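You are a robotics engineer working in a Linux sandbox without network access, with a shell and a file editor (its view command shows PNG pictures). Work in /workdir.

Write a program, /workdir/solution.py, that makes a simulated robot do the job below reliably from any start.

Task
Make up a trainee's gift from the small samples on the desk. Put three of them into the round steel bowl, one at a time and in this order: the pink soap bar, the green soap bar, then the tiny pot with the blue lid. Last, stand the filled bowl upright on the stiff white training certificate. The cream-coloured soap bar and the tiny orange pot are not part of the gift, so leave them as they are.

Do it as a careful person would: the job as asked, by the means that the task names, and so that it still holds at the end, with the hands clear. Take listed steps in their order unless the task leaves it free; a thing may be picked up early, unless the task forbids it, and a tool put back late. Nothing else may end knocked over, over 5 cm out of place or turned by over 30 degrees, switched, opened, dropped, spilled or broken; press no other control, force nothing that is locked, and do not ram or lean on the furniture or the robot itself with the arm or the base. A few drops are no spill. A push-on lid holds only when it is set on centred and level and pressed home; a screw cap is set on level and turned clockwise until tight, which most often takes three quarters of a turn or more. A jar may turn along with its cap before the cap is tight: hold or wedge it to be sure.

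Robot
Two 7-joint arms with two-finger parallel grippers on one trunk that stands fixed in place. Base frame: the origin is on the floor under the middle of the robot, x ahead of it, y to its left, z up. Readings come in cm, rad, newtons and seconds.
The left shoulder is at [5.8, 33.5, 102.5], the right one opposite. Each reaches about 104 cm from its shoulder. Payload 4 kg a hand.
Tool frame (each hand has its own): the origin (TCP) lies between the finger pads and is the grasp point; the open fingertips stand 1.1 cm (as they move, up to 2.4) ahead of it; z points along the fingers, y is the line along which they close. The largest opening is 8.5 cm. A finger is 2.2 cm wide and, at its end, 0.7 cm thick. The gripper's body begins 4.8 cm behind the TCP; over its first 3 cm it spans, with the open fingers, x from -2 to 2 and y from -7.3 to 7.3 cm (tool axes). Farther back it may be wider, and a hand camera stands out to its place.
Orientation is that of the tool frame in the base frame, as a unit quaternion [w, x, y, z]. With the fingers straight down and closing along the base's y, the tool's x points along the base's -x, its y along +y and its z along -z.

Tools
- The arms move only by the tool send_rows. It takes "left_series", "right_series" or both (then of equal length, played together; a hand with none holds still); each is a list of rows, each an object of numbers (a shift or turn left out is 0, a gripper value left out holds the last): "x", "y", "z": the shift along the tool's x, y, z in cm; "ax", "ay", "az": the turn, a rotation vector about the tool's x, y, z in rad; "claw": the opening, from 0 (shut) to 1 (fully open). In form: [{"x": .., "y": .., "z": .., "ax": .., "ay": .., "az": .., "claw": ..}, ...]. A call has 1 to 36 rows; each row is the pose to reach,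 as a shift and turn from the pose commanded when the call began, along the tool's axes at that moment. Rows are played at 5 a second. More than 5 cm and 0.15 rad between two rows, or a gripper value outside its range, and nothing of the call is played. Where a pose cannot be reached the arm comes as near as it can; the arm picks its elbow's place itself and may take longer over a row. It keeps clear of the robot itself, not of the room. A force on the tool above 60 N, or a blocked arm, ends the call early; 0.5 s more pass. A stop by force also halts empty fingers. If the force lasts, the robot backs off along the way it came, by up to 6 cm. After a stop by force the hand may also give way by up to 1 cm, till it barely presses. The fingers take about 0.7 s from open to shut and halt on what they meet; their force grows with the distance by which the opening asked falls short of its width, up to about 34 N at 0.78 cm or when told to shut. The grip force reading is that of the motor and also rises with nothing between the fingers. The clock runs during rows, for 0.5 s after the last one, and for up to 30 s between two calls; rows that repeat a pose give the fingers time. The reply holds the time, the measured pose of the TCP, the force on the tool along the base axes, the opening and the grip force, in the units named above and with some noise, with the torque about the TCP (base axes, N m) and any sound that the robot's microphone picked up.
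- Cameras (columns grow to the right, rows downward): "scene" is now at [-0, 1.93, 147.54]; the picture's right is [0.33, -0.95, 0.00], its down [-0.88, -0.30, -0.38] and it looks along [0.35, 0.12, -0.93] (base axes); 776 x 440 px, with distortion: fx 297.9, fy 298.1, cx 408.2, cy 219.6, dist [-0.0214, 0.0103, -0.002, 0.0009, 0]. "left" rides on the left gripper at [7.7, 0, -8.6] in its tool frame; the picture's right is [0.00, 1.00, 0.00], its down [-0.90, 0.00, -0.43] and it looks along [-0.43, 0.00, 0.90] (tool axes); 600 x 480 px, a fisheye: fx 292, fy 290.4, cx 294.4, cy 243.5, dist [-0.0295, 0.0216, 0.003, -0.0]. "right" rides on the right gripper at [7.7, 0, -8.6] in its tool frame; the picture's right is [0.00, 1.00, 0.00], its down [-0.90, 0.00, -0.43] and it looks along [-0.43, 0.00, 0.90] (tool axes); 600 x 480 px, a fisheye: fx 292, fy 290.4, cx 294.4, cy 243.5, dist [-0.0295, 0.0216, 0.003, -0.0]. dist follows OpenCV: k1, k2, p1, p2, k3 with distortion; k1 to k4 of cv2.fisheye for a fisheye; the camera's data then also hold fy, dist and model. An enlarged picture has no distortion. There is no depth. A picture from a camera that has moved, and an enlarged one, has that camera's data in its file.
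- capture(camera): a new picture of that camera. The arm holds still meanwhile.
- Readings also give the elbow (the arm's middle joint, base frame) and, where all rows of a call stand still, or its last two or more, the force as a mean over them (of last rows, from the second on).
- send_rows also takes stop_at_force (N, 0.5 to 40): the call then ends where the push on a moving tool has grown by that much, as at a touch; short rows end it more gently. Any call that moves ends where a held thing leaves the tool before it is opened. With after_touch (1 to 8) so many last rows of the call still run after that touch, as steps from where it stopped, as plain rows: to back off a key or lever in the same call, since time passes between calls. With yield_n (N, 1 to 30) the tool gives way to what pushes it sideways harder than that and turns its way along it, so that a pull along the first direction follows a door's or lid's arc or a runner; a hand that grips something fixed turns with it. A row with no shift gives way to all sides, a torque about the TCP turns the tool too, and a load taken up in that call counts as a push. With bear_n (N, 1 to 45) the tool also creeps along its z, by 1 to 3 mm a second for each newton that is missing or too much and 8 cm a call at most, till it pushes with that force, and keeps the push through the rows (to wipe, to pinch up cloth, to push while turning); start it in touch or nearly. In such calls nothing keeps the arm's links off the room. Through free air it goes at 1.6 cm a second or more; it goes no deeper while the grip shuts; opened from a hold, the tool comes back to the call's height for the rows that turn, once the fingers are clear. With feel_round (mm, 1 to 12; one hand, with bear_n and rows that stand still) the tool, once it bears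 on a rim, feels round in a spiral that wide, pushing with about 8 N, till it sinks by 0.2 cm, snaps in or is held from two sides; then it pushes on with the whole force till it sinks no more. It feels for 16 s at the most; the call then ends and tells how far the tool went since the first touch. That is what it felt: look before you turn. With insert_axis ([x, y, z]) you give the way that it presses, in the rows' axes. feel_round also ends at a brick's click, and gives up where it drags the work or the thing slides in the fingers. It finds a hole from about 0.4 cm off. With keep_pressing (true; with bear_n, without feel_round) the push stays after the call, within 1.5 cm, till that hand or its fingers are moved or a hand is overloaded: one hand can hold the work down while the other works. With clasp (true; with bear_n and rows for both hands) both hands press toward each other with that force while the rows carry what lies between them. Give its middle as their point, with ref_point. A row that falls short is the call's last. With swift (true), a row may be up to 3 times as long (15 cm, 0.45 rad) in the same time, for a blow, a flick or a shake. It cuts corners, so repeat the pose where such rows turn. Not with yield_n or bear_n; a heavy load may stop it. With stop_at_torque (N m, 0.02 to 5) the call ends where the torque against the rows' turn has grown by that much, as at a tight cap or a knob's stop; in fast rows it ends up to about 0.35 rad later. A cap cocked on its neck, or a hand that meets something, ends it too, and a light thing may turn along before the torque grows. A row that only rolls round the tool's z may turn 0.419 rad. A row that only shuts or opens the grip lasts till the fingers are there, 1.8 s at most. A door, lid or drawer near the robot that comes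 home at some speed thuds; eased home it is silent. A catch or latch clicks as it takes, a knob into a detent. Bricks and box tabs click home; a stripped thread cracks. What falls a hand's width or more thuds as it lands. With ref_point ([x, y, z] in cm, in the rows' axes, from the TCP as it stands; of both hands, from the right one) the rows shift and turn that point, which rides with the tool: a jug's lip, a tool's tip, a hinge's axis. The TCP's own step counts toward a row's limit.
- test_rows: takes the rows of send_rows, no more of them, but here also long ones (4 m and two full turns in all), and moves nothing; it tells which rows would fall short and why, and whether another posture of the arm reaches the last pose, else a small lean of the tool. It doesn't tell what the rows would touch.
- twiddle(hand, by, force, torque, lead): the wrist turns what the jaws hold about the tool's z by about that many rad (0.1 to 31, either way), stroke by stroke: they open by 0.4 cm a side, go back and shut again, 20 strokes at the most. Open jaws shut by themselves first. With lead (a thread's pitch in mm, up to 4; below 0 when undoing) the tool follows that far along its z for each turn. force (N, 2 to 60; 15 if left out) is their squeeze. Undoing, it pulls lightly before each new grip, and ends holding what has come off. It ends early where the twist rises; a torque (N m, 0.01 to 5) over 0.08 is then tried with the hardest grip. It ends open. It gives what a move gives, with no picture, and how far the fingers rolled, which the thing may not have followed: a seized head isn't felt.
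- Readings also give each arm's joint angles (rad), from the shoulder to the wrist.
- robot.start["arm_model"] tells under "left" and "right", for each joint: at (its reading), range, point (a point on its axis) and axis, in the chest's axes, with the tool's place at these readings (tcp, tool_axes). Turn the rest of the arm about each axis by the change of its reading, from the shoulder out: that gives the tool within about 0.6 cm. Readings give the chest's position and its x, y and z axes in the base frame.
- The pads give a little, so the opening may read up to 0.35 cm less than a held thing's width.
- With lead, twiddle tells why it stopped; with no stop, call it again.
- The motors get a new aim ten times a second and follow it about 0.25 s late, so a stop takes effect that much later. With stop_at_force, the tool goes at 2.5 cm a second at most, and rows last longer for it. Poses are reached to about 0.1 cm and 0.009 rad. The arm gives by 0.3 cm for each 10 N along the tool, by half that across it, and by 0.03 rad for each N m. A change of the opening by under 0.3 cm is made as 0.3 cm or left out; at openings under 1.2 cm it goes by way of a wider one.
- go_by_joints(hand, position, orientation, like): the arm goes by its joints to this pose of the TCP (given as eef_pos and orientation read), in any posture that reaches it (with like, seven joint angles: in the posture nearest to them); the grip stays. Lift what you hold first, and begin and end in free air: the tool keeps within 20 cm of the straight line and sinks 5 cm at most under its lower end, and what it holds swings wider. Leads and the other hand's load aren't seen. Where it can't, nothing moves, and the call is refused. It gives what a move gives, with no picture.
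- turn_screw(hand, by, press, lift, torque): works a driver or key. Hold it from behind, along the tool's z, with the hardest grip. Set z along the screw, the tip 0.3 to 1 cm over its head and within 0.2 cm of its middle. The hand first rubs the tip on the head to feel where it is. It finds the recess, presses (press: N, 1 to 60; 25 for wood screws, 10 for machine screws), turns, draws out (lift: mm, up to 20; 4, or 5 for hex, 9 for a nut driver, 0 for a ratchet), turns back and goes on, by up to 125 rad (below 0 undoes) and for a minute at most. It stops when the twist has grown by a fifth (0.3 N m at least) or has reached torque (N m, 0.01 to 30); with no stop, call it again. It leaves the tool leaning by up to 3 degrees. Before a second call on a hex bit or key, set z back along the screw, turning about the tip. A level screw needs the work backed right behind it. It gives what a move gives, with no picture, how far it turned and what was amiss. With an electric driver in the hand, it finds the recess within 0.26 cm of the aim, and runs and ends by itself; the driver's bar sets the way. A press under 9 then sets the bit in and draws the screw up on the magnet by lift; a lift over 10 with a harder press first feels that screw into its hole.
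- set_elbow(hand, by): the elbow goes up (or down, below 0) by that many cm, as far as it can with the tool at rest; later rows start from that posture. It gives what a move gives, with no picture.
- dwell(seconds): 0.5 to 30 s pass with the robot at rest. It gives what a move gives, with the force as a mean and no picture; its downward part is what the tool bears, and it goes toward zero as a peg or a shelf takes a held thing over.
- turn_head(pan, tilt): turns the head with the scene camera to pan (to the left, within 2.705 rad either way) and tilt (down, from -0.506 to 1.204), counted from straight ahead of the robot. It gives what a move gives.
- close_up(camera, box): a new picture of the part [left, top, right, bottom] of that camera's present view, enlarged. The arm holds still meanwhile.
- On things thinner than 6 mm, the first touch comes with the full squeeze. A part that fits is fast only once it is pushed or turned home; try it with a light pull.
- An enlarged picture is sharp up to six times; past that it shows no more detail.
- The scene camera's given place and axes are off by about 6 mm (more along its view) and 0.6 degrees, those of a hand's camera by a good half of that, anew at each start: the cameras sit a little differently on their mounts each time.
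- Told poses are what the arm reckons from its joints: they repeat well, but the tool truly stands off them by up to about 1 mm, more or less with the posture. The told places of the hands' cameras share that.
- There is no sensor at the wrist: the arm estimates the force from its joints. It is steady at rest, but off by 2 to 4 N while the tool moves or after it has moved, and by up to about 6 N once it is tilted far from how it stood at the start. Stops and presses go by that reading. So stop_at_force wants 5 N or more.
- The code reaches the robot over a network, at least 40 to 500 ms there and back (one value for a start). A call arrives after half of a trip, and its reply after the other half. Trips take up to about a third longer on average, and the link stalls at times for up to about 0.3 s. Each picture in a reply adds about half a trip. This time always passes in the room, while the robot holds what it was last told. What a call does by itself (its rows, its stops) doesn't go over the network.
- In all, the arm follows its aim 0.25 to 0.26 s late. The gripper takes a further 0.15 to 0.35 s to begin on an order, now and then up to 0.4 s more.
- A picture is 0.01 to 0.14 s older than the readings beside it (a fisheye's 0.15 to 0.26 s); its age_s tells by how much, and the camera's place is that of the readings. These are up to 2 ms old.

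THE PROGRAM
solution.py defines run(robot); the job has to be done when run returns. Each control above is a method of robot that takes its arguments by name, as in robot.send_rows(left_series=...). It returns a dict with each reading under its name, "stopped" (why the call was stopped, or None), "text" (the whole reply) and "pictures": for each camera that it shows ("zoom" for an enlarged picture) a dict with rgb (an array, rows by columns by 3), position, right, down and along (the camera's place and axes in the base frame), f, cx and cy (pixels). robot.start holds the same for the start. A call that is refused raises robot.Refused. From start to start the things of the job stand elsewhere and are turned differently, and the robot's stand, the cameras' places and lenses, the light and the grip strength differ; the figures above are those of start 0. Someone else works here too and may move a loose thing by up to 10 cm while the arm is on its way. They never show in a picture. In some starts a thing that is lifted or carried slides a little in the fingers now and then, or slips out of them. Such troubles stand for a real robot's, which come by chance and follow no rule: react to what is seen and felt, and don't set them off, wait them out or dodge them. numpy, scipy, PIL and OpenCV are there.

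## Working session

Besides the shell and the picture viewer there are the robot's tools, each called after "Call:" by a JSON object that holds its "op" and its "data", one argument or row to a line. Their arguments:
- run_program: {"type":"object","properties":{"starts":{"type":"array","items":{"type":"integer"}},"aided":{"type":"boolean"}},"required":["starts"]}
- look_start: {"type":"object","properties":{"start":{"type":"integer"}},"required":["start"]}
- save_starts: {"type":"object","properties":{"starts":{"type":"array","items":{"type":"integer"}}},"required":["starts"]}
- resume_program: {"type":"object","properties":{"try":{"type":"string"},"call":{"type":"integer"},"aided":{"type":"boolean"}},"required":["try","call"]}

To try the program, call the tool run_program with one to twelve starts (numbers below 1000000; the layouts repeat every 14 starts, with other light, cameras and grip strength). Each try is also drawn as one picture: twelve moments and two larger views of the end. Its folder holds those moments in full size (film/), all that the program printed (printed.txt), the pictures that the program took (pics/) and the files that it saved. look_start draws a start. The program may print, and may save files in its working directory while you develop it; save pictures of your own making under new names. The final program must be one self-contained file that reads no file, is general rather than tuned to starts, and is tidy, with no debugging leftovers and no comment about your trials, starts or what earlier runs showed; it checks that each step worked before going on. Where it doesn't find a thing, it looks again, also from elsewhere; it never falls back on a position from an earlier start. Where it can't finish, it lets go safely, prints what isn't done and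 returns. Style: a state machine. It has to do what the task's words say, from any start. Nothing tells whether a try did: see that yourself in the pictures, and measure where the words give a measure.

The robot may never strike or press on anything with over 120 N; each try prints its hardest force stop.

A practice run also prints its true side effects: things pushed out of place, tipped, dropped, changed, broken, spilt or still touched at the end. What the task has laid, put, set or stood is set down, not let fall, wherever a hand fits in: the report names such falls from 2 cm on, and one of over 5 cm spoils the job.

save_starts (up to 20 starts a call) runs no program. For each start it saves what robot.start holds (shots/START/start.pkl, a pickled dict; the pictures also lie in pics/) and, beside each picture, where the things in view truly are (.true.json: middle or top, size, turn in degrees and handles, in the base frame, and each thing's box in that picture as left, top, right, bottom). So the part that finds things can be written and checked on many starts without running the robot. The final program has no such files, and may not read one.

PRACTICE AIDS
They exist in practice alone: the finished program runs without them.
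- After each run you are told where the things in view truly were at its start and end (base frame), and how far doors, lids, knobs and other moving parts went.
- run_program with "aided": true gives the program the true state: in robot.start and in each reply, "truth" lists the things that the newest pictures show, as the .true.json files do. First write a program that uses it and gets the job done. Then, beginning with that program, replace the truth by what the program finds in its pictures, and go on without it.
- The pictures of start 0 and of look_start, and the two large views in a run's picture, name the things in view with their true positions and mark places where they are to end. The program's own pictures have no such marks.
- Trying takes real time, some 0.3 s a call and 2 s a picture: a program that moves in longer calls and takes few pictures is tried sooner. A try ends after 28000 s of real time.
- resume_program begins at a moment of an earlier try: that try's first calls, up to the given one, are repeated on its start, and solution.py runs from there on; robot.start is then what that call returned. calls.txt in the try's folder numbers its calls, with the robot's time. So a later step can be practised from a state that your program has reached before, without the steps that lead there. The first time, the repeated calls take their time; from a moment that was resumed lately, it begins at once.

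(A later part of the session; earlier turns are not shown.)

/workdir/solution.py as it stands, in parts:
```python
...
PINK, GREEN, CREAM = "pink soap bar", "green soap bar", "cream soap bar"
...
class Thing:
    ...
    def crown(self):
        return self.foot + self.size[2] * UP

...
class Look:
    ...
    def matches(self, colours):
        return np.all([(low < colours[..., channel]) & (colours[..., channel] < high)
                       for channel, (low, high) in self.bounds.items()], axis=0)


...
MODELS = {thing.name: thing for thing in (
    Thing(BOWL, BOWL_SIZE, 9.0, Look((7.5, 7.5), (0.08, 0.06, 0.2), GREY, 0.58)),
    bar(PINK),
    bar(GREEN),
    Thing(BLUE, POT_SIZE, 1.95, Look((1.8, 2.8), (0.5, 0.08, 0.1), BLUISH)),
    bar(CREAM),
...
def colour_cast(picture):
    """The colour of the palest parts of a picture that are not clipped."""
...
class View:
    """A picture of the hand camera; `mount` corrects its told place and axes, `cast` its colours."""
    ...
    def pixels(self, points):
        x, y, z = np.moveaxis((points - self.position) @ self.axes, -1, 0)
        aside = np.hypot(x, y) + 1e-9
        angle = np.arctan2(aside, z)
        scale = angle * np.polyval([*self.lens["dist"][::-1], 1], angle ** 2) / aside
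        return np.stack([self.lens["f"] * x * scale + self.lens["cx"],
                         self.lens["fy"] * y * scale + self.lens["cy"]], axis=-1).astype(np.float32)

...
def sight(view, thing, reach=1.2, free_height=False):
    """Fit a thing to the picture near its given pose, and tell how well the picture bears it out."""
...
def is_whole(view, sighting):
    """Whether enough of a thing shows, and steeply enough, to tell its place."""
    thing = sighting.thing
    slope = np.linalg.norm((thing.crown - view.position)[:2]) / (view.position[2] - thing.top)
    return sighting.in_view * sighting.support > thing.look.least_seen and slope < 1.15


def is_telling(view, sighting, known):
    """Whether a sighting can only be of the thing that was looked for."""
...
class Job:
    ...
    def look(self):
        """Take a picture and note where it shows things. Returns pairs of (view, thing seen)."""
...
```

View /workdir/tmp_seq_a.png

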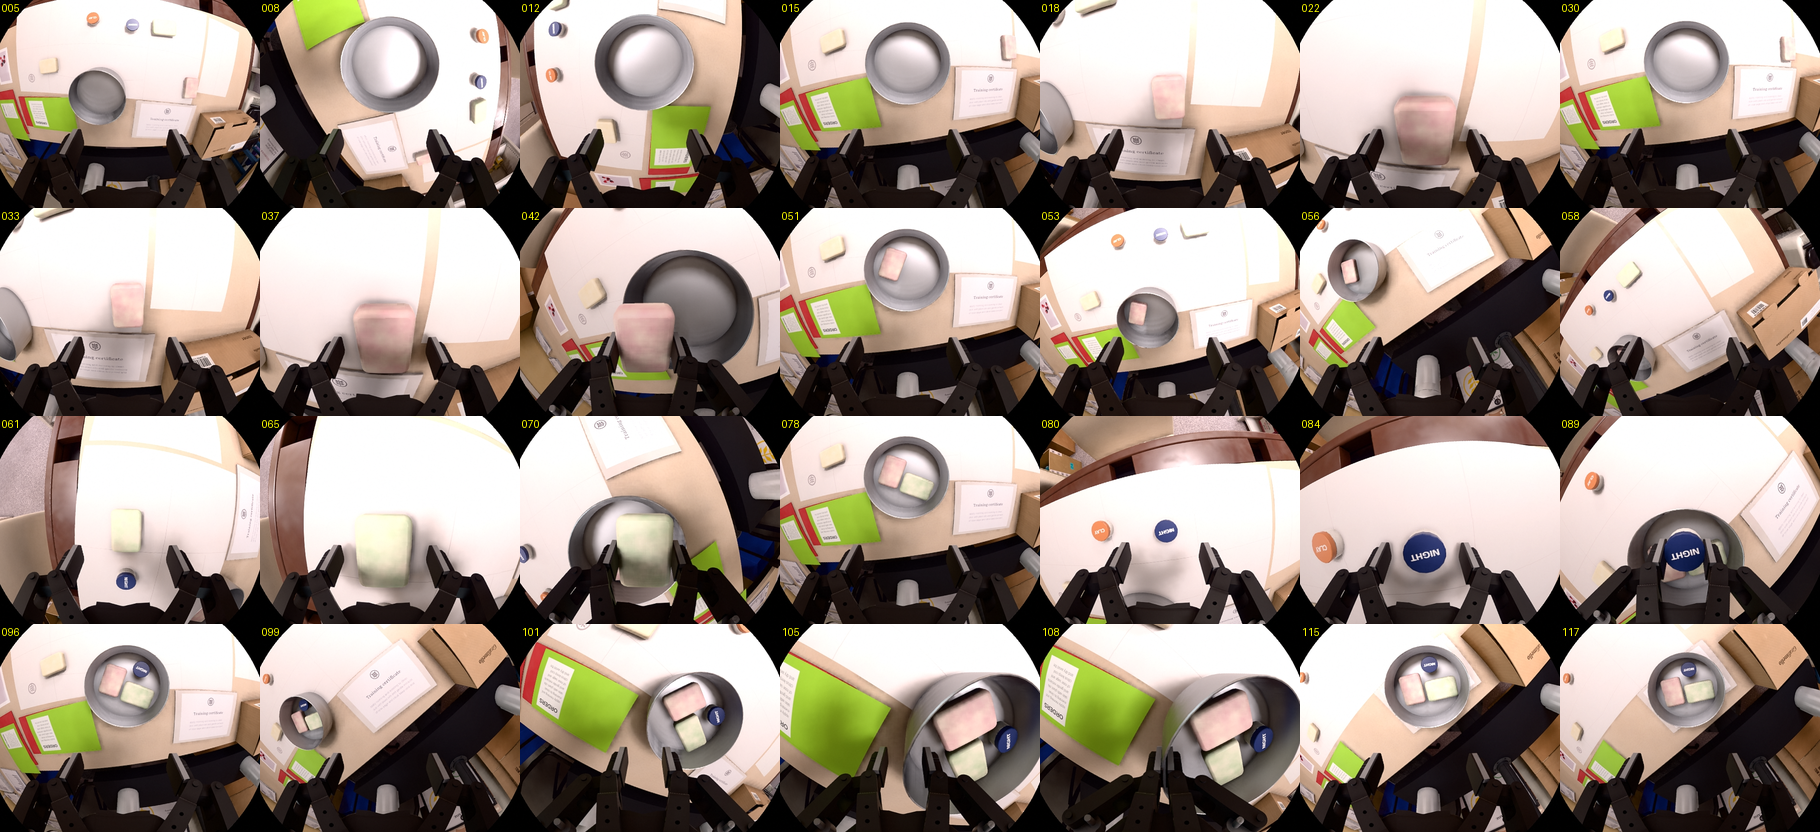

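View /workdir/tmp_seq_b.png

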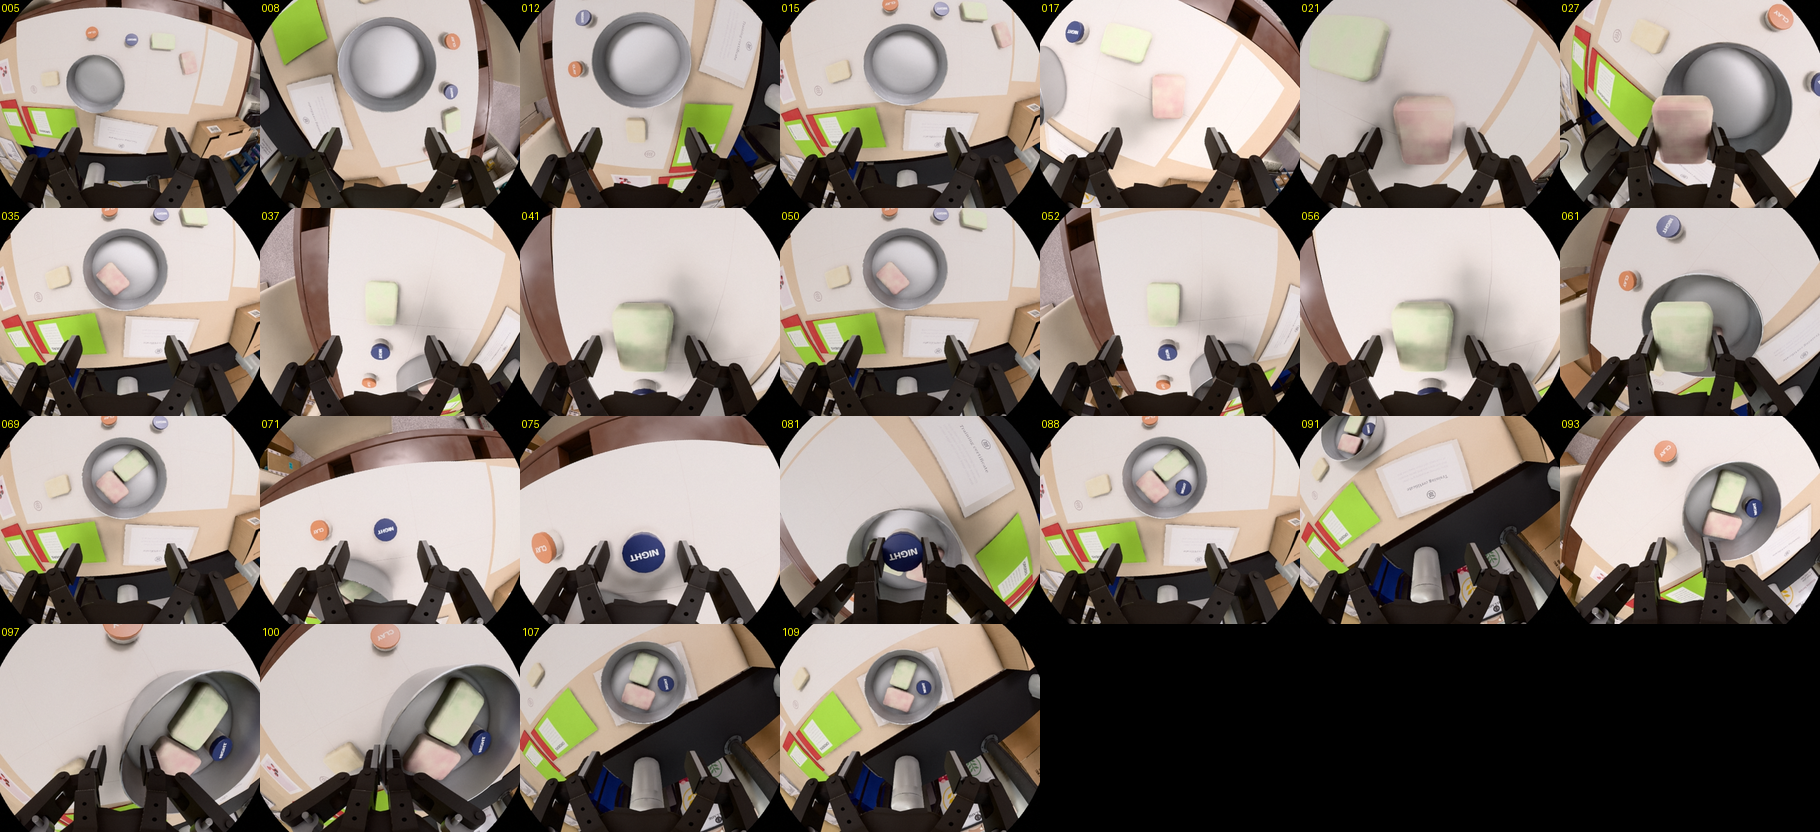

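View /workdir/tmp_seq_c.png

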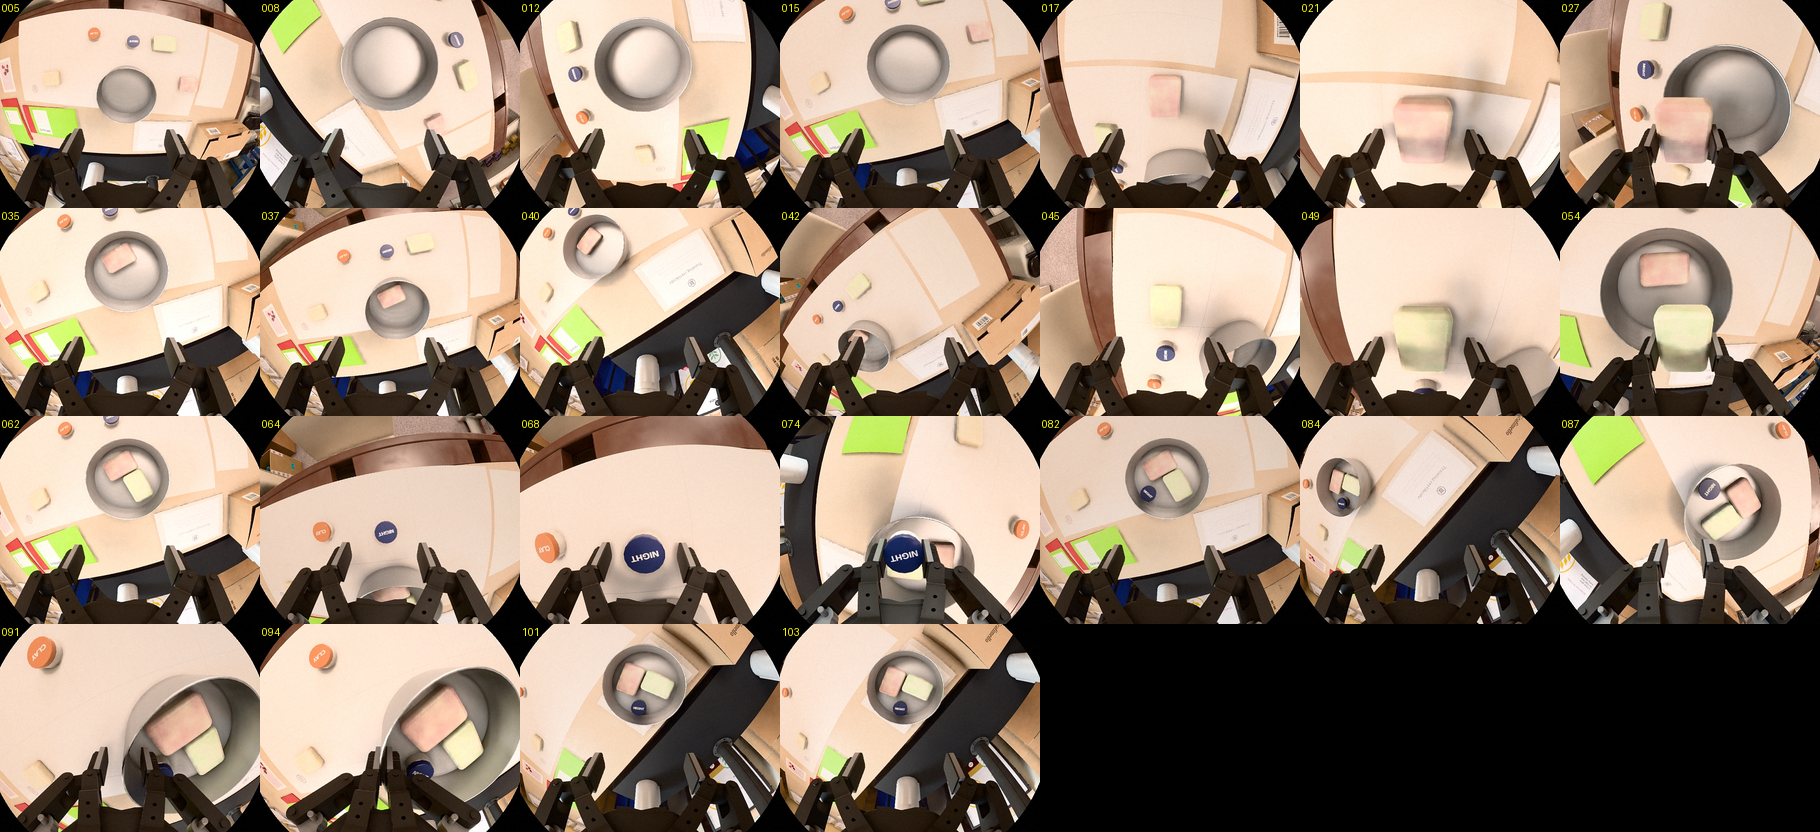

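```bash
cd /workdir/dev; cat ../runs/019_start404/pics/037_left.json | head -c 900; echo; cat > e31.py <<'E'
import sys,glob,json; sys.path.insert(0,'/workdir')
from solution import *
from PIL import Image
np.set_printoptions(precision=3,suppress=True,linewidth=200)
def load(f):
    d=json.load(open(f.replace('.png','.json')))
    p={k:(np.array(v) if isinstance(v,list) else v) for k,v in d.items()}
    p['rgb']=np.array(Image.open(f).convert('RGB')); return p
for s,foot,upto in ((404,(68,4,75.),49),(606,(73,4,75.),65)):
    casts=[]
    for f in sorted(glob.glob(f'/workdir/runs/019_start{s}/pics/*_left.png'))[1:]:
        n=int(f.split('/')[-1][:3])
        if n>upto: break
        p=load(f); casts.append(colour_cast(p)); v=View(p,np.zeros(6),np.median(casts,axis=0))
        t=replace(MODELS[GREEN],foot=np.array(foot),yaw=np.pi/2)
        g=sight(v,t)
        if g.in_view<0.5: continue
        px=v.pixels(g.thing.crown[None])[0].astype(int).clip(0,[599,479])
        slope=np.linalg.norm((g.thing.crown-v.position)[:2])/(v.position[2]-t.top)
        print(s,n,'view %.2f sup %.2f con %.2f slope %.2f'%(g.in_view,g.support,g.contrast,slope),g.colour,'rgb',p['rgb'][px[1],px[0]],'match',t.look.matches(g.colour),'tell',is_telling(v,g,{}),'whole',is_whole(v,g),'cast',np.median(casts,axis=0))
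E
python3 e31.py
```

```text
{"position": [65.63, 14.95, 112.96], "right": [-0.2977, -0.9546, -0.0006], "down": [-0.8606, 0.2682, 0.4328], "along": [-0.4131, 0.1294, -0.9015], "f": 292.0, "cx": 294.4, "cy": 243.5, "fy": 290.4, "dist": [-0.0295, 0.0216, 0.003, -0.0], "model": "fisheye", "age_s": 0.208}
404 5 view 1.00 sup 1.00 con 1.00 slope 0.30 [-0.018  0.094 -0.082 -0.065] rgb [250 232 192] match True tell True whole True cast [0.172 0.079 0.   ]
404 8 view 1.00 sup 1.00 con 1.00 slope 0.79 [-0.283  0.182 -0.076 -0.043] rgb [255 235 196] match True tell True whole True cast [0.119 0.043 0.   ]
404 12 view 1.00 sup 1.00 con 1.00 slope 0.75 [-0.33   0.172 -0.058 -0.026] rgb [254 249 205] match False tell False whole True cast [0.138 0.061 0.   ]
404 17 view 1.00 sup 0.86 con 1.00 slope 1.21 [-0.588  0.214 -0.014  0.033] rgb [61 45 29] match False tell False whole False cast [0.087 0.031 0.   ]
404 21 view 1.00 sup 0.83 con 0.75 slope 2.50 [-1.586  0.385  0.001  0.072] rgb [60 46 26] match False tell False whole False cast [0.112 0.046 0.   ]
404 27 view 1.00 sup 1.00 con 1.00 slope 0.85 [ 0.014  0.114 -0.063 -0.043] rgb [242 227 187] match True tell True whole True cast [0.138 0.061 0.   ]
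404 37 view 1.00 sup 1.00 con 0.00 slope 0.30 [0. 0. 0. 0.] rgb [252 238 195] match False tell False whole True cast [0.138 0.062 0.   ]
404 42 view 1.00 sup 1.00 con 1.00 slope 0.44 [ 0.004  0.122 -0.07  -0.047] rgb [245 229 187] match True tell True whole True cast [0.135 0.061 0.   ]
404 45 view 1.00 sup 1.00 con 1.00 slope 0.43 [-0.109  0.151 -0.091 -0.064] rgb [252 244 197] match True tell True whole True cast [0.136 0.062 0.   ]
404 49 view 1.00 sup 1.00 con 1.00 slope 0.92 [-0.236  0.134 -0.08  -0.056] rgb [210 199 161] match True tell True whole True cast [0.138 0.062 0.   ]
606 5 view 1.00 sup 0.67 con 0.00 slope 0.36 [0. 0. 0. 0.] rgb [255 255 248] match False tell False whole True cast [0.078 0.    0.001]
606 8 view 1.00 sup 0.94 con 1.00 slope 1.19 [-0.515  0.136 -0.063 -0.038] rgb [255 255 239] match True tell True whole False cast [0.076 0.    0.002]
606 53 view 1.00 sup 0.50 con 0.00 slope 0.36 [0. 0. 0. 0.] rgb [255 255 255] match False tell False whole False cast [0.093 0.012 0.   ]
606 58 view 1.00 sup 1.00 con 1.00 slope 0.52 [-0.285  0.111 -0.09  -0.07 ] rgb [255 254 223] match True tell True whole True cast [0.094 0.013 0.   ]
606 61 view 1.00 sup 1.00 con 1.00 slope 0.23 [-0.215  0.106 -0.089 -0.071] rgb [255 249 219] match True tell True whole True cast [0.094 0.013 0.   ]
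606 65 view 1.00 sup 1.00 con 1.00 slope 0.46 [-0.268  0.103 -0.094 -0.075] rgb [247 238 208] match True tell True whole True cast [0.094 0.013 0.   ]
```

Call:
{"op": "run_program", "data": {
  "starts": [140000,250001,360001,470005,580001,690003,700002,810004,920004,31412,27186,16185]
}}

```text
start 140000: the program ran to its end; ended at 166 s after 75 calls; force stops 0; side effects: none; picture: runs/020_start140000/film.png
truly, at the start (base frame, cm): unstamped soap bar middle [60.0, -6.0, 76.2], turned 90.0 degrees; steel wash bowl middle [55.0, 25.0, 78.8], turned 90.0 degrees; unstamped soap bar middle [68.0, 4.0, 76.2], turned 90.0 degrees; sample pot middle [68.0, 14.0, 76.4], turned 90.0 degrees; certificate holder middle [30.8, 3.9, 75.2], turned 91.0 degrees; toner box lid middle [29.2, -29.8, 87.2], turned to 4.6 degrees (shut 0.0, open 130.0); unstamped soap bar middle [57.0, 44.0, 76.2], turned 90.0 degrees; large white wrapping sheet middle [62.2, 25.5, 75.0], its own corners [[76.6, -13.1, 75.0], [83.7, 60.6, 75.0], [47.8, 64.1, 75.1], [40.7, -9.6, 75.0]], 100% lying open; green folder middle [36.2, 49.5, 75.5], its own corners [[43.9, 36.2, 75.3], [44.8, 62.2, 75.5], [28.5, 62.8, 75.5], [27.6, 36.8, 75.4]], 100% lying open; sample pot middle [71.0, 26.0, 76.4], turned 90.0 degrees; toner box middle [28.8, -29.8, 80.6], turned 92.0 degrees; red board folder middle [36.6, 54.5, 75.2], turned 87.0 degrees; new toner cartridge middle [28.8, -29.8, 79.4], turned 92.0 degrees; wrapping paper offcut middle [60.0, -21.2, 75.0], its own corners [[74.1, -31.1, 75.0], [75.7, -14.2, 75.0], [45.9, -11.3, 75.0], [44.3, -28.2, 75.0]], 100% lying open
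truly, at the end (base frame, cm): unstamped soap bar middle [34.8, 3.4, 77.6], turned 82.0 degrees; steel wash bowl middle [31.2, 3.8, 79.3], turned 92.0 degrees; unstamped soap bar middle [28.1, 5.7, 77.6], turned 171.0 degrees; sample pot middle [28.6, -0.6, 77.8], turned -14.0 degrees; certificate holder middle [30.8, 3.7, 75.2], turned 91.0 degrees; toner box lid middle [29.2, -29.8, 87.2], turned to 4.6 degrees (shut 0.0, open 130.0); large white wrapping sheet middle [62.2, 25.5, 75.0], its own corners [[76.6, -13.0, 75.0], [83.7, 60.6, 75.0], [47.8, 64.0, 75.1], [40.7, -9.6, 75.0]], 100% lying open; sample pot middle [71.0, 26.0, 76.4], turned 90.0 degrees; toner box middle [28.8, -29.8, 80.6], turned 92.0 degrees; new toner cartridge middle [28.8, -29.8, 79.4], turned 92.0 degrees; unstamped soap bar middle [57.0, 44.0, 76.2], turned 90.0 degrees
truly, parts that move: toner box lid turns from 0 (shut) to 130 (open) degrees: 4.6 at the start, 4.6 to 4.6 on the way, 4.6 at the end
The gift is made up and stands on the certificate.

start 250001: the program ran to its end; ended at 166 s after 75 calls; force stops 0; side effects: none; picture: runs/020_start250001/film.png
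truly, at the start (base frame, cm): unstamped soap bar middle [61.9, -1.7, 76.2], turned 177.0 degrees; steel wash bowl middle [60.0, 30.0, 78.8], turned 90.0 degrees; unstamped soap bar middle [73.0, 9.0, 76.2], turned 90.0 degrees; sample pot middle [73.0, 19.0, 76.4], turned 90.0 degrees; certificate holder middle [37.3, 16.4, 75.3], turned -81.0 degrees; toner box lid middle [34.2, -24.8, 87.2], turned to 4.6 degrees (shut 0.0, open 130.0); toner box middle [33.8, -24.8, 80.6], turned 92.0 degrees; new toner cartridge middle [33.8, -24.8, 79.4], turned 92.0 degrees; green folder middle [41.2, 54.5, 75.5], its own corners [[48.9, 41.2, 75.3], [49.8, 67.2, 75.5], [33.5, 67.8, 75.5], [32.6, 41.8, 75.4]], 100% lying open; unstamped soap bar middle [62.0, 49.0, 76.2], turned 90.0 degrees; large white wrapping sheet middle [67.2, 30.5, 75.0], its own corners [[81.6, -8.1, 75.0], [88.7, 65.6, 75.0], [52.8, 69.1, 75.1], [45.7, -4.6, 75.0]], 100% lying open
truly, at the end (base frame, cm): unstamped soap bar middle [39.0, 20.9, 77.6], turned 163.0 degrees; steel wash bowl middle [37.9, 17.1, 79.3], turned 97.0 degrees; unstamped soap bar middle [35.5, 14.3, 77.6], turned 73.0 degrees; sample pot middle [42.0, 14.1, 77.8], turned 67.0 degrees; certificate holder middle [37.5, 16.3, 75.3], turned -81.0 degrees; toner box lid middle [34.2, -24.8, 87.2], turned to 4.6 degrees (shut 0.0, open 130.0); large white wrapping sheet middle [67.2, 30.5, 75.0], its own corners [[81.6, -8.1, 75.0], [88.7, 65.6, 75.0], [52.8, 69.1, 75.1], [45.7, -4.6, 75.0]], 100% lying open; toner box middle [33.8, -24.8, 80.6], turned 92.0 degrees; sample pot middle [76.0, 31.0, 76.4], turned 90.0 degrees; new toner cartridge middle [33.8, -24.8, 79.4], turned 92.0 degrees
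truly, parts that move: toner box lid turns from 0 (shut) to 130 (open) degrees: 4.6 at the start, 4.6 to 4.6 on the way, 4.6 at the end
The gift is made up and stands on the certificate.

start 360001: the program ran to its end; ended at 186 s after 75 calls; force stops 0; side effects: none; picture: runs/020_start360001/film.png
truly, at the start (base frame, cm): unstamped soap bar middle [69.2, -1.8, 76.2], turned 145.0 degrees; steel wash bowl middle [60.0, 30.0, 78.8], turned 90.0 degrees; unstamped soap bar middle [73.0, 9.0, 76.2], turned 90.0 degrees; sample pot middle [73.0, 19.0, 76.4], turned 90.0 degrees; certificate holder middle [33.9, 10.8, 75.2], turned -105.0 degrees; toner box lid middle [34.2, -24.8, 87.2], turned to 4.6 degrees (shut 0.0, open 130.0); toner box middle [33.8, -24.8, 80.6], turned 92.0 degrees; new toner cartridge middle [33.8, -24.8, 79.4], turned 92.0 degrees; green folder middle [41.2, 54.5, 75.5], its own corners [[48.9, 41.2, 75.3], [49.8, 67.2, 75.5], [33.5, 67.8, 75.5], [32.6, 41.8, 75.4]], 100% lying open; wrapping paper offcut middle [65.0, -16.2, 75.0], its own corners [[79.1, -26.1, 75.0], [80.7, -9.2, 75.0], [50.9, -6.3, 75.0], [49.3, -23.2, 75.0]], 100% lying open; unstamped soap bar middle [62.0, 49.0, 76.2], turned 90.0 degrees; large white wrapping sheet middle [67.2, 30.5, 75.0], its own corners [[81.6, -8.1, 75.0], [88.7, 65.6, 75.0], [52.8, 69.1, 75.1], [45.7, -4.6, 75.0]], 100% lying open; red board folder middle [41.6, 59.5, 75.2], turned 87.0 degrees; sample pot middle [76.0, 31.0, 76.4], turned 90.0 degrees
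truly, at the end (base frame, cm): unstamped soap bar middle [37.1, 13.6, 77.6], turned 148.0 degrees; steel wash bowl middle [34.5, 10.9, 79.3], turned 92.0 degrees; unstamped soap bar middle [33.7, 7.6, 77.6], turned 58.0 degrees; sample pot middle [37.2, 12.0, 80.2], turned 104.0 degrees; certificate holder middle [34.0, 10.7, 75.2], turned -106.0 degrees; toner box lid middle [34.2, -24.8, 87.2], turned to 4.6 degrees (shut 0.0, open 130.0); large white wrapping sheet middle [67.2, 30.5, 75.0], its own corners [[81.6, -8.1, 75.0], [88.7, 65.6, 75.0], [52.8, 69.0, 75.1], [45.7, -4.6, 75.0]], 100% lying open; toner box middle [33.8, -24.8, 80.6], turned 92.0 degrees; sample pot middle [76.0, 31.0, 76.4], turned 90.0 degrees; new toner cartridge middle [33.8, -24.8, 79.4], turned 92.0 degrees
truly, parts that move: toner box lid turns from 0 (shut) to 130 (open) degrees: 4.6 at the start, 4.6 to 4.6 on the way, 4.6 at the end
The gift is made up and stands on the certificate.

start 470005: the program ran to its end; ended at 203 s after 92 calls; force stops 0; side effects: certificate was pushed out of place; wrap sheet was pushed out of place; certificate is still touched; picture: runs/020_start470005/film.png
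truly, at the start (base frame, cm): unstamped soap bar middle [63.1, 7.1, 76.2], turned -81.0 degrees; steel wash bowl middle [60.0, 30.0, 78.8], turned 90.0 degrees; unstamped soap bar middle [73.0, 9.0, 76.2], turned 90.0 degrees; sample pot middle [73.0, 19.0, 76.4], turned 90.0 degrees; certificate holder middle [34.7, 11.9, 75.3], turned -129.0 degrees; toner box lid middle [34.2, -24.7, 87.2], turned to 4.6 degrees (shut 0.0, open 130.0); green folder middle [41.2, 54.5, 75.5], its own corners [[48.9, 41.2, 75.3], [49.8, 67.2, 75.5], [33.4, 67.8, 75.5], [32.5, 41.8, 75.4]], 100% lying open; unstamped soap bar middle [62.0, 49.0, 76.2], turned 90.0 degrees; red board folder middle [41.6, 59.5, 75.2], turned 87.0 degrees; toner box middle [33.8, -24.8, 80.6], turned 92.0 degrees; new toner cartridge middle [33.8, -24.8, 79.4], turned 92.0 degrees
truly, at the end (base frame, cm): unstamped soap bar middle [21.2, 2.0, 77.4], turned -56.0 degrees; steel wash bowl middle [18.1, -0.1, 79.0], turned 98.0 degrees; unstamped soap bar middle [14.7, -1.6, 77.1], turned 64.0 degrees; sample pot middle [19.3, -5.7, 77.6], turned 39.0 degrees; certificate holder middle [17.2, -0.1, 74.9], turned -147.0 degrees; toner box lid middle [34.2, -24.7, 87.2], turned to 4.4 degrees (shut 0.0, open 130.0); large white wrapping sheet middle [58.2, 16.4, 75.6], its own corners [[64.6, -22.0, 82.2], [86.3, 46.0, 75.0], [52.0, 56.8, 75.3], [37.9, -10.4, 75.8]], 97% lying open; sample pot middle [66.7, 14.8, 76.4], turned 79.0 degrees; unstamped soap bar middle [56.8, 35.3, 76.2], turned 78.0 degrees; toner box middle [33.8, -24.8, 80.6], turned 92.0 degrees
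truly, parts that move: toner box lid turns from 0 (shut) to 130 (open) degrees: 4.6 at the start, 4.4 to 4.6 on the way, 4.4 at the end
The gift is made up and stands on the certificate.

start 580001: the program ran to its end; ended at 163 s after 75 calls; force stops 0; side effects: none; picture: runs/020_start580001/film.png
truly, at the start (base frame, cm): unstamped soap bar middle [62.2, -0.7, 76.2], turned -149.0 degrees; steel wash bowl middle [60.0, 25.0, 78.8], turned 90.0 degrees; unstamped soap bar middle [73.0, 4.0, 76.2], turned 90.0 degrees; sample pot middle [73.0, 14.0, 76.4], turned 90.0 degrees; certificate holder middle [34.3, 17.0, 75.2], turned -77.0 degrees; toner box lid middle [34.2, -29.8, 87.2], turned to 4.6 degrees (shut 0.0, open 130.0); toner box middle [33.8, -29.8, 80.6], turned 92.0 degrees; green folder middle [41.2, 49.5, 75.5], its own corners [[48.9, 36.2, 75.3], [49.8, 62.2, 75.5], [33.5, 62.8, 75.5], [32.6, 36.8, 75.4]], 100% lying open; new toner cartridge middle [33.8, -29.8, 79.4], turned 92.0 degrees; unstamped soap bar middle [62.0, 44.0, 76.2], turned 90.0 degrees; red board folder middle [41.6, 54.5, 75.2], turned 87.0 degrees; wrapping paper offcut middle [65.0, -21.2, 75.0], its own corners [[79.1, -31.1, 75.0], [80.7, -14.2, 75.0], [50.9, -11.3, 75.0], [49.3, -28.2, 75.0]], 100% lying open; large white wrapping sheet middle [67.2, 25.5, 75.0], its own corners [[81.6, -13.1, 75.0], [88.7, 60.6, 75.0], [52.8, 64.1, 75.1], [45.7, -9.6, 75.0]], 100% lying open
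truly, at the end (base frame, cm): unstamped soap bar middle [32.5, 20.2, 77.6], turned -147.0 degrees; steel wash bowl middle [34.7, 17.0, 79.3], turned 92.0 degrees; unstamped soap bar middle [35.5, 13.4, 77.6], turned 123.0 degrees; sample pot middle [39.9, 18.4, 77.8], turned 118.0 degrees; certificate holder middle [34.2, 16.9, 75.2], turned -77.0 degrees; toner box lid middle [34.2, -29.8, 87.2], turned to 4.6 degrees (shut 0.0, open 130.0); large white wrapping sheet middle [67.2, 25.5, 75.0], its own corners [[81.6, -13.0, 75.0], [88.7, 60.6, 75.0], [52.8, 64.0, 75.1], [45.8, -9.6, 75.0]], 100% lying open; toner box middle [33.8, -29.8, 80.6], turned 92.0 degrees; new toner cartridge middle [33.8, -29.8, 79.4], turned 92.0 degrees; sample pot middle [76.0, 26.0, 76.4], turned 90.0 degrees; unstamped soap bar middle [62.0, 44.0, 76.2], turned 90.0 degrees
truly, parts that move: toner box lid turns from 0 (shut) to 130 (open) degrees: 4.6 at the start, 4.6 to 4.6 on the way, 4.6 at the end
The gift is made up and stands on the certificate.

start 690003: the program ran to its end; ended at 244 s after 102 calls; force stops 0; side effects: none; picture: runs/020_start690003/film.png
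truly, at the start (base frame, cm): unstamped soap bar middle [62.0, -0.9, 76.2], turned 9.0 degrees; steel wash bowl middle [56.3, 23.4, 78.8], turned -173.0 degrees; unstamped soap bar middle [73.0, 4.0, 76.2], turned 90.0 degrees; sample pot middle [73.0, 14.0, 76.4], turned 90.0 degrees; certificate holder middle [31.4, 6.8, 75.2], turned -94.0 degrees; toner box lid middle [34.2, -29.7, 87.2], turned to 4.6 degrees (shut 0.0, open 130.0); green folder middle [41.2, 49.5, 75.5], its own corners [[48.9, 36.2, 75.3], [49.8, 62.2, 75.5], [33.4, 62.8, 75.5], [32.5, 36.8, 75.4]], 100% lying open; red board folder middle [41.6, 54.5, 75.2], turned 87.0 degrees; unstamped soap bar middle [62.0, 44.0, 76.2], turned 90.0 degrees; toner box middle [33.8, -29.8, 80.6], turned 92.0 degrees; new toner cartridge middle [33.8, -29.8, 79.4], turned 92.0 degrees; large white wrapping sheet middle [67.2, 25.5, 75.0], its own corners [[81.6, -13.0, 75.0], [88.6, 60.6, 75.0], [52.8, 64.1, 75.1], [45.7, -9.6, 75.0]], 100% lying open
truly, at the end (base frame, cm): unstamped soap bar middle [30.5, 10.7, 77.6], turned 2.0 degrees; steel wash bowl middle [30.7, 6.9, 79.3], turned -179.0 degrees; unstamped soap bar middle [31.7, 3.5, 77.6], turned 91.0 degrees; sample pot middle [36.6, 6.2, 77.8], turned 107.0 degrees; certificate holder middle [31.4, 6.6, 75.2], turned -94.0 degrees; toner box lid middle [34.2, -29.7, 87.2], turned to 4.6 degrees (shut 0.0, open 130.0); large white wrapping sheet middle [67.2, 25.5, 75.0], its own corners [[81.6, -13.0, 75.0], [88.6, 60.6, 75.0], [52.8, 64.1, 75.1], [45.7, -9.6, 75.0]], 100% lying open; toner box middle [33.8, -29.8, 80.6], turned 92.0 degrees; new toner cartridge middle [33.8, -29.8, 79.4], turned 92.0 degrees; sample pot middle [76.0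, 26.0, 76.4], turned 90.0 degrees; unstamped soap bar middle [62.0, 44.0, 76.2], turned 90.0 degrees
truly, parts that move: toner box lid turns from 0 (shut) to 130 (open) degrees: 4.6 at the start, 4.6 to 4.6 on the way, 4.6 at the end
carry_sample: the green soap bar has slipped out of the fingers
carry_sample: the green soap bar has slipped out of the fingers
The gift is made up and stands on the certificate.

start 700002: the program ran to its end; ended at 181 s after 75 calls; force stops 0; side effects: none; picture: runs/020_start700002/film.png
truly, at the start (base frame, cm): unstamped soap bar middle [56.6, 6.3, 76.2], turned 129.0 degrees; steel wash bowl middle [52.4, 28.1, 78.8], turned 86.0 degrees; unstamped soap bar middle [68.0, 9.0, 76.2], turned 90.0 degrees; sample pot middle [68.0, 19.0, 76.4], turned 90.0 degrees; certificate holder middle [32.8, 22.5, 75.2], turned -94.0 degrees; toner box lid middle [29.2, -24.8, 87.2], turned to 4.6 degrees (shut 0.0, open 130.0); unstamped soap bar middle [57.0, 49.0, 76.2], turned 90.0 degrees; green folder middle [36.2, 54.5, 75.5], its own corners [[43.9, 41.2, 75.3], [44.8, 67.2, 75.5], [28.5, 67.8, 75.5], [27.6, 41.8, 75.4]], 100% lying open; red board folder middle [36.6, 59.5, 75.2], turned 87.0 degrees; toner box middle [28.8, -24.8, 80.6], turned 92.0 degrees; new toner cartridge middle [28.8, -24.8, 79.4], turned 92.0 degrees; large white wrapping sheet middle [62.2, 30.5, 75.0], its own corners [[76.6, -8.1, 75.0], [83.7, 65.6, 75.0], [47.8, 69.1, 75.1], [40.7, -4.6, 75.0]], 100% lying open; wrapping paper offcut middle [60.0, -16.2, 75.0], its own corners [[74.1, -26.1, 75.0], [75.7, -9.2, 75.0], [45.9, -6.3, 75.0], [44.3, -23.2, 75.0]], 100% lying open; sample pot middle [71.0, 31.0, 76.4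], turned 90.0 degrees
truly, at the end (base frame, cm): unstamped soap bar middle [36.1, 25.5, 77.6], turned 140.0 degrees; steel wash bowl middle [33.8, 22.6, 79.3], turned 92.0 degrees; unstamped soap bar middle [31.3, 20.6, 77.6], turned -127.0 degrees; sample pot middle [37.8, 18.6, 77.8], turned 42.0 degrees; certificate holder middle [32.8, 22.4, 75.2], turned -94.0 degrees; toner box lid middle [29.2, -24.8, 87.2], turned to 4.6 degrees (shut 0.0, open 130.0); large white wrapping sheet middle [62.2, 30.5, 75.0], its own corners [[76.6, -8.0, 75.0], [83.7, 65.6, 75.0], [47.8, 69.1, 75.1], [40.7, -4.6, 75.0]], 100% lying open; sample pot middle [71.0, 31.0, 76.4], turned 90.0 degrees; toner box middle [28.8, -24.8, 80.6], turned 92.0 degrees; new toner cartridge middle [28.8, -24.8, 79.4], turned 92.0 degrees
truly, parts that move: toner box lid turns from 0 (shut) to 130 (open) degrees: 4.6 at the start, 4.6 to 4.6 on the way, 4.6 at the end
The gift is made up and stands on the certificate.

start 810004: the program ran to its end; ended at 162 s after 75 calls; force stops 0; side effects: none; picture: runs/020_start810004/film.png
truly, at the start (base frame, cm): unstamped soap bar middle [63.0, -5.8, 76.2], turned -150.0 degrees; steel wash bowl middle [55.0, 25.0, 78.8], turned 90.0 degrees; unstamped soap bar middle [68.0, 4.0, 76.2], turned 90.0 degrees; sample pot middle [68.0, 14.0, 76.4], turned 90.0 degrees; certificate holder middle [29.9, 10.3, 75.3], turned -69.0 degrees; toner box lid middle [29.2, -29.8, 87.2], turned to 4.6 degrees (shut 0.0, open 130.0); toner box middle [28.8, -29.8, 80.6], turned 92.0 degrees; new toner cartridge middle [28.8, -29.8, 79.4], turned 92.0 degrees; unstamped soap bar middle [57.0, 44.0, 76.2], turned 90.0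 degrees; green folder middle [36.2, 49.5, 75.5], its own corners [[43.9, 36.2, 75.3], [44.8, 62.2, 75.5], [28.5, 62.8, 75.5], [27.6, 36.8, 75.4]], 100% lying open; wrapping paper offcut middle [60.0, -21.2, 75.0], its own corners [[74.1, -31.1, 75.0], [75.7, -14.2, 75.0], [45.9, -11.3, 75.0], [44.3, -28.2, 75.0]], 100% lying open; large white wrapping sheet middle [62.2, 25.5, 75.0], its own corners [[76.6, -13.1, 75.0], [83.7, 60.6, 75.0], [47.8, 64.1, 75.1], [40.7, -9.6, 75.0]], 100% lying open; red board folder middle [36.6, 54.5, 75.2], turned 87.0 degrees
truly, at the end (base frame, cm): unstamped soap bar middle [28.2, 12.9, 77.6], turned -144.0 degrees; steel wash bowl middle [30.6, 9.8, 79.3], turned 97.0 degrees; unstamped soap bar middle [33.2, 7.9, 77.6], turned 126.0 degrees; sample pot middle [27.1, 4.9, 77.8], turned -20.0 degrees; certificate holder middle [29.9, 10.2, 75.2], turned -69.0 degrees; toner box lid middle [29.2, -29.8, 87.2], turned to 4.6 degrees (shut 0.0, open 130.0); large white wrapping sheet middle [62.2, 25.5, 75.0], its own corners [[76.6, -13.0, 75.0], [83.7, 60.6, 75.0], [47.8, 64.1, 75.1], [40.7, -9.6, 75.0]], 100% lying open; sample pot middle [71.0, 26.0, 76.4], turned 90.0 degrees; toner box middle [28.8, -29.8, 80.6], turned 92.0 degrees; new toner cartridge middle [28.8, -29.8, 79.4], turned 92.0 degrees; unstamped soap bar middle [57.0, 44.0, 76.2], turned 90.0 degrees
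truly, parts that move: toner box lid turns from 0 (shut) to 130 (open) degrees: 4.6 at the start, 4.6 to 4.6 on the way, 4.6 at the end
The gift is made up and stands on the certificate.

start 920004: the program ran to its end; ended at 165 s after 75 calls; force stops 0; side effects: none; picture: runs/020_start920004/film.png
truly, at the start (base frame, cm): unstamped soap bar middle [62.0, 1.5, 76.2], turned -20.0 degrees; steel wash bowl middle [60.0, 30.0, 78.8], turned 90.0 degrees; unstamped soap bar middle [73.0, 9.0, 76.2], turned 90.0 degrees; sample pot middle [73.0, 19.0, 76.4], turned 90.0 degrees; certificate holder middle [35.2, 13.8, 75.3], turned -172.0 degrees; toner box lid middle [34.2, -24.8, 87.2], turned to 4.6 degrees (shut 0.0, open 130.0); toner box middle [33.8, -24.8, 80.6], turned 92.0 degrees; new toner cartridge middle [33.8, -24.8, 79.4], turned 92.0 degrees; green folder middle [41.2, 54.5, 75.5], its own corners [[48.9, 41.2, 75.3], [49.8, 67.2, 75.5], [33.5, 67.8, 75.5], [32.6, 41.8, 75.4]], 100% lying open; unstamped soap bar middle [62.0, 49.0, 76.2], turned 90.0 degrees; red board folder middle [41.6, 59.5, 75.2], turned 87.0 degrees; wrapping paper offcut middle [65.0, -16.2, 75.0], its own corners [[79.1, -26.1, 75.0], [80.7, -9.2, 75.0], [50.9, -6.3, 75.0], [49.3, -23.2, 75.0]], 100% lying open; large white wrapping sheet middle [67.2, 30.5, 75.0], its own corners [[81.6, -8.1, 75.0], [88.7, 65.6, 75.0], [52.8, 69.1, 75.1], [45.7, -4.6, 75.0]], 100% lying open
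truly, at the end (base frame, cm): unstamped soap bar middle [36.7, 18.2, 77.6], turned -16.0 degrees; steel wash bowl middle [35.7, 14.4, 79.3], turned 96.0 degrees; unstamped soap bar middle [33.4, 11.7, 77.6], turned 72.0 degrees; sample pot middle [39.9, 11.3, 77.8], turned 68.0 degrees; certificate holder middle [35.4, 13.8, 75.2], turned -172.0 degrees; toner box lid middle [34.2, -24.8, 87.2], turned to 4.6 degrees (shut 0.0, open 130.0); large white wrapping sheet middle [67.2, 30.5, 75.0], its own corners [[81.6, -8.1, 75.0], [88.7, 65.6, 75.0], [52.8, 69.0, 75.1], [45.7, -4.6, 75.0]], 100% lying open; toner box middle [33.8, -24.8, 80.6], turned 92.0 degrees; sample pot middle [76.0, 31.0, 76.4], turned 90.0 degrees; new toner cartridge middle [33.8, -24.8, 79.4], turned 92.0 degrees
truly, parts that move: toner box lid turns from 0 (shut) to 130 (open) degrees: 4.6 at the start, 4.6 to 4.6 on the way, 4.6 at the end
The gift is made up and stands on the certificate.

start 31412: the program ran to its end; ended at 161 s after 75 calls; force stops 0; side effects: none; picture: runs/020_start31412/film.png
truly, at the start (base frame, cm): unstamped soap bar middle [61.6, -5.6, 76.2], turned 19.0 degrees; steel wash bowl middle [55.0, 25.0, 78.8], turned 90.0 degrees; unstamped soap bar middle [68.0, 4.0, 76.2], turned 90.0 degrees; sample pot middle [68.0, 14.0, 76.4], turned 90.0 degrees; certificate holder middle [30.3, 17.2, 75.2], turned 77.0 degrees; toner box lid middle [29.2, -29.8, 87.2], turned to 4.6 degrees (shut 0.0, open 130.0); unstamped soap bar middle [57.0, 44.0, 76.2], turned 90.0 degrees; green folder middle [36.2, 49.5, 75.5], its own corners [[43.9, 36.2, 75.3], [44.8, 62.2, 75.5], [28.4, 62.8, 75.5], [27.5, 36.8, 75.4]], 100% lying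 open; large white wrapping sheet middle [62.2, 25.5, 75.0], its own corners [[76.6, -13.0, 75.0], [83.6, 60.6, 75.0], [47.8, 64.1, 75.1], [40.7, -9.6, 75.0]], 100% lying open; toner box middle [28.8, -29.8, 80.6], turned 92.0 degrees; red board folder middle [36.6, 54.5, 75.2], turned 87.0 degrees; new toner cartridge middle [28.8, -29.8, 79.4], turned 92.0 degrees; sample pot middle [71.0, 26.0, 76.4], turned 90.0 degrees
truly, at the end (base frame, cm): unstamped soap bar middle [28.8, 20.2, 77.6], turned 33.0 degrees; steel wash bowl middle [30.8, 17.1, 79.3], turned 93.0 degrees; unstamped soap bar middle [31.6, 13.7, 77.6], turned 123.0 degrees; sample pot middle [35.8, 18.6, 77.8], turned 119.0 degrees; certificate holder middle [30.3, 17.0, 75.2], turned 77.0 degrees; toner box lid middle [29.2, -29.8, 87.2], turned to 4.6 degrees (shut 0.0, open 130.0); large white wrapping sheet middle [62.2, 25.5, 75.0], its own corners [[76.6, -13.0, 75.0], [83.6, 60.6, 75.0], [47.8, 64.1, 75.1], [40.8, -9.6, 75.0]], 100% lying open; sample pot middle [71.0, 26.0, 76.4], turned 90.0 degrees; toner box middle [28.8, -29.8, 80.6], turned 92.0 degrees; new toner cartridge middle [28.8, -29.8, 79.4], turned 92.0 degrees; unstamped soap bar middle [57.0, 44.0, 76.2], turned 90.0 degrees
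truly, parts that move: toner box lid turns from 0 (shut) to 130 (open) degrees: 4.6 at the start, 4.6 to 4.6 on the way, 4.6 at the end
The gift is made up and stands on the certificate.

start 27186: the program ran to its end; ended at 162 s after 75 calls; force stops 0; side effects: none; picture: runs/020_start27186/film.png
truly, at the start (base frame, cm): unstamped soap bar middle [54.6, -6.2, 76.2], turned -91.0 degrees; steel wash bowl middle [51.3, 16.0, 78.8], turned 92.0 degrees; unstamped soap bar middle [68.0, 4.0, 76.2], turned 90.0 degrees; sample pot middle [68.0, 14.0, 76.4], turned 90.0 degrees; certificate holder middle [30.2, 0.4, 75.2], turned 88.0 degrees; toner box lid middle [29.2, -29.8, 87.2], turned to 4.6 degrees (shut 0.0, open 130.0); wrapping paper offcut middle [60.0, -21.2, 75.0], its own corners [[74.1, -31.1, 75.0], [75.7, -14.2, 75.0], [45.9, -11.3, 75.0], [44.3, -28.2, 75.0]], 100% lying open; toner box middle [28.8, -29.8, 80.6], turned 92.0 degrees; large white wrapping sheet middle [62.2, 25.5, 75.0], its own corners [[76.6, -13.1, 75.0], [83.7, 60.6, 75.0], [47.8, 64.1, 75.1], [40.7, -9.6, 75.0]], 100% lying open; unstamped soap bar middle [57.0, 44.0, 76.2], turned 90.0 degrees; new toner cartridge middle [28.8, -29.8, 79.4], turned 92.0 degrees; sample pot middle [71.0, 26.0, 76.4], turned 90.0 degrees; green folder middle [36.2, 49.5, 75.5], its own corners [[43.9, 36.2, 75.3], [44.8, 62.2, 75.5], [28.5, 62.8, 75.5], [27.6, 36.8, 75.4]], 100% lying open
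truly, at the end (base frame, cm): unstamped soap bar middle [26.7, -0.4, 77.6], turned -81.0 degrees; steel wash bowl middle [30.4, 0.2, 79.3], turned 93.0 degrees; unstamped soap bar middle [33.3, 2.0, 77.6], turned -171.0 degrees; sample pot middle [32.7, -4.5, 77.8], turned 43.0 degrees; certificate holder middle [30.2, 0.1, 75.2], turned 88.0 degrees; toner box lid middle [29.2, -29.8, 87.2], turned to 4.6 degrees (shut 0.0, open 130.0); large white wrapping sheet middle [62.2, 25.5, 75.0], its own corners [[76.6, -13.1, 75.0], [83.7, 60.6, 75.0], [47.8, 64.1, 75.1], [40.7, -9.6, 75.0]], 100% lying open; sample pot middle [71.0, 26.0, 76.4], turned 90.0 degrees; toner box middle [28.8, -29.8, 80.6], turned 92.0 degrees; new toner cartridge middle [28.8, -29.8, 79.4], turned 92.0 degrees; unstamped soap bar middle [57.0, 44.0, 76.2], turned 90.0 degrees
truly, parts that move: toner box lid turns from 0 (shut) to 130 (open) degrees: 4.6 at the start, 4.6 to 4.6 on the way, 4.6 at the end
The gift is made up and stands on the certificate.

start 16185: the program ran to its end; ended at 163 s after 75 calls; force stops 0; side effects: none; picture: runs/020_start16185/film.png
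truly, at the start (base frame, cm): unstamped soap bar middle [61.7, 1.9, 76.2], turned 19.0 degrees; steel wash bowl middle [60.0, 25.0, 78.8], turned 90.0 degrees; unstamped soap bar middle [73.0, 4.0, 76.2], turned 90.0 degrees; sample pot middle [73.0, 14.0, 76.4], turned 90.0 degrees; certificate holder middle [35.7, 16.2, 75.3], turned 166.0 degrees; toner box lid middle [34.2, -29.8, 87.2], turned to 4.6 degrees (shut 0.0, open 130.0); green folder middle [41.2, 49.5, 75.5], its own corners [[48.9, 36.2, 75.3], [49.8, 62.2, 75.5], [33.5, 62.8, 75.5], [32.6, 36.8, 75.4]], 100% lying open; unstamped soap bar middle [62.0, 44.0, 76.2], turned 90.0 degrees; toner box middle [33.8, -29.8, 80.6], turned 92.0 degrees; new toner cartridge middle [33.8, -29.8, 79.4], turned 92.0 degrees; red board folder middle [41.6, 54.5, 75.2], turned 87.0 degrees; large white wrapping sheet middle [67.2, 25.5, 75.0], its own corners [[81.6, -13.1, 75.0], [88.7, 60.6, 75.0], [52.8, 64.1, 75.1], [45.7, -9.6, 75.0]], 100% lying open
truly, at the end (base frame, cm): unstamped soap bar middle [33.9, 19.4, 77.6], turned 35.0 degrees; steel wash bowl middle [36.2, 16.2, 79.3], turned 93.0 degrees; unstamped soap bar middle [37.0, 12.7, 77.6], turned 125.0 degrees; sample pot middle [41.2, 17.8, 77.8], turned 119.0 degrees; certificate holder middle [35.7, 16.0, 75.3], turned 166.0 degrees; toner box lid middle [34.2, -29.8, 87.2], turned to 4.6 degrees (shut 0.0, open 130.0); large white wrapping sheet middle [67.2, 25.5, 75.0], its own corners [[81.6, -13.1, 75.0], [88.7, 60.6, 75.0], [52.8, 64.0, 75.1], [45.7, -9.6, 75.0]], 100% lying open; toner box middle [33.8, -29.8, 80.6], turned 92.0 degrees; new toner cartridge middle [33.8, -29.8, 79.4], turned 92.0 degrees; sample pot middle [76.0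, 26.0, 76.4], turned 90.0 degrees; unstamped soap bar middle [62.0, 44.0, 76.2], turned 90.0 degrees
truly, parts that move: toner box lid turns from 0 (shut) to 130 (open) degrees: 4.6 at the start, 4.6 to 4.6 on the way, 4.6 at the end
The gift is made up and stands on the certificate.
```

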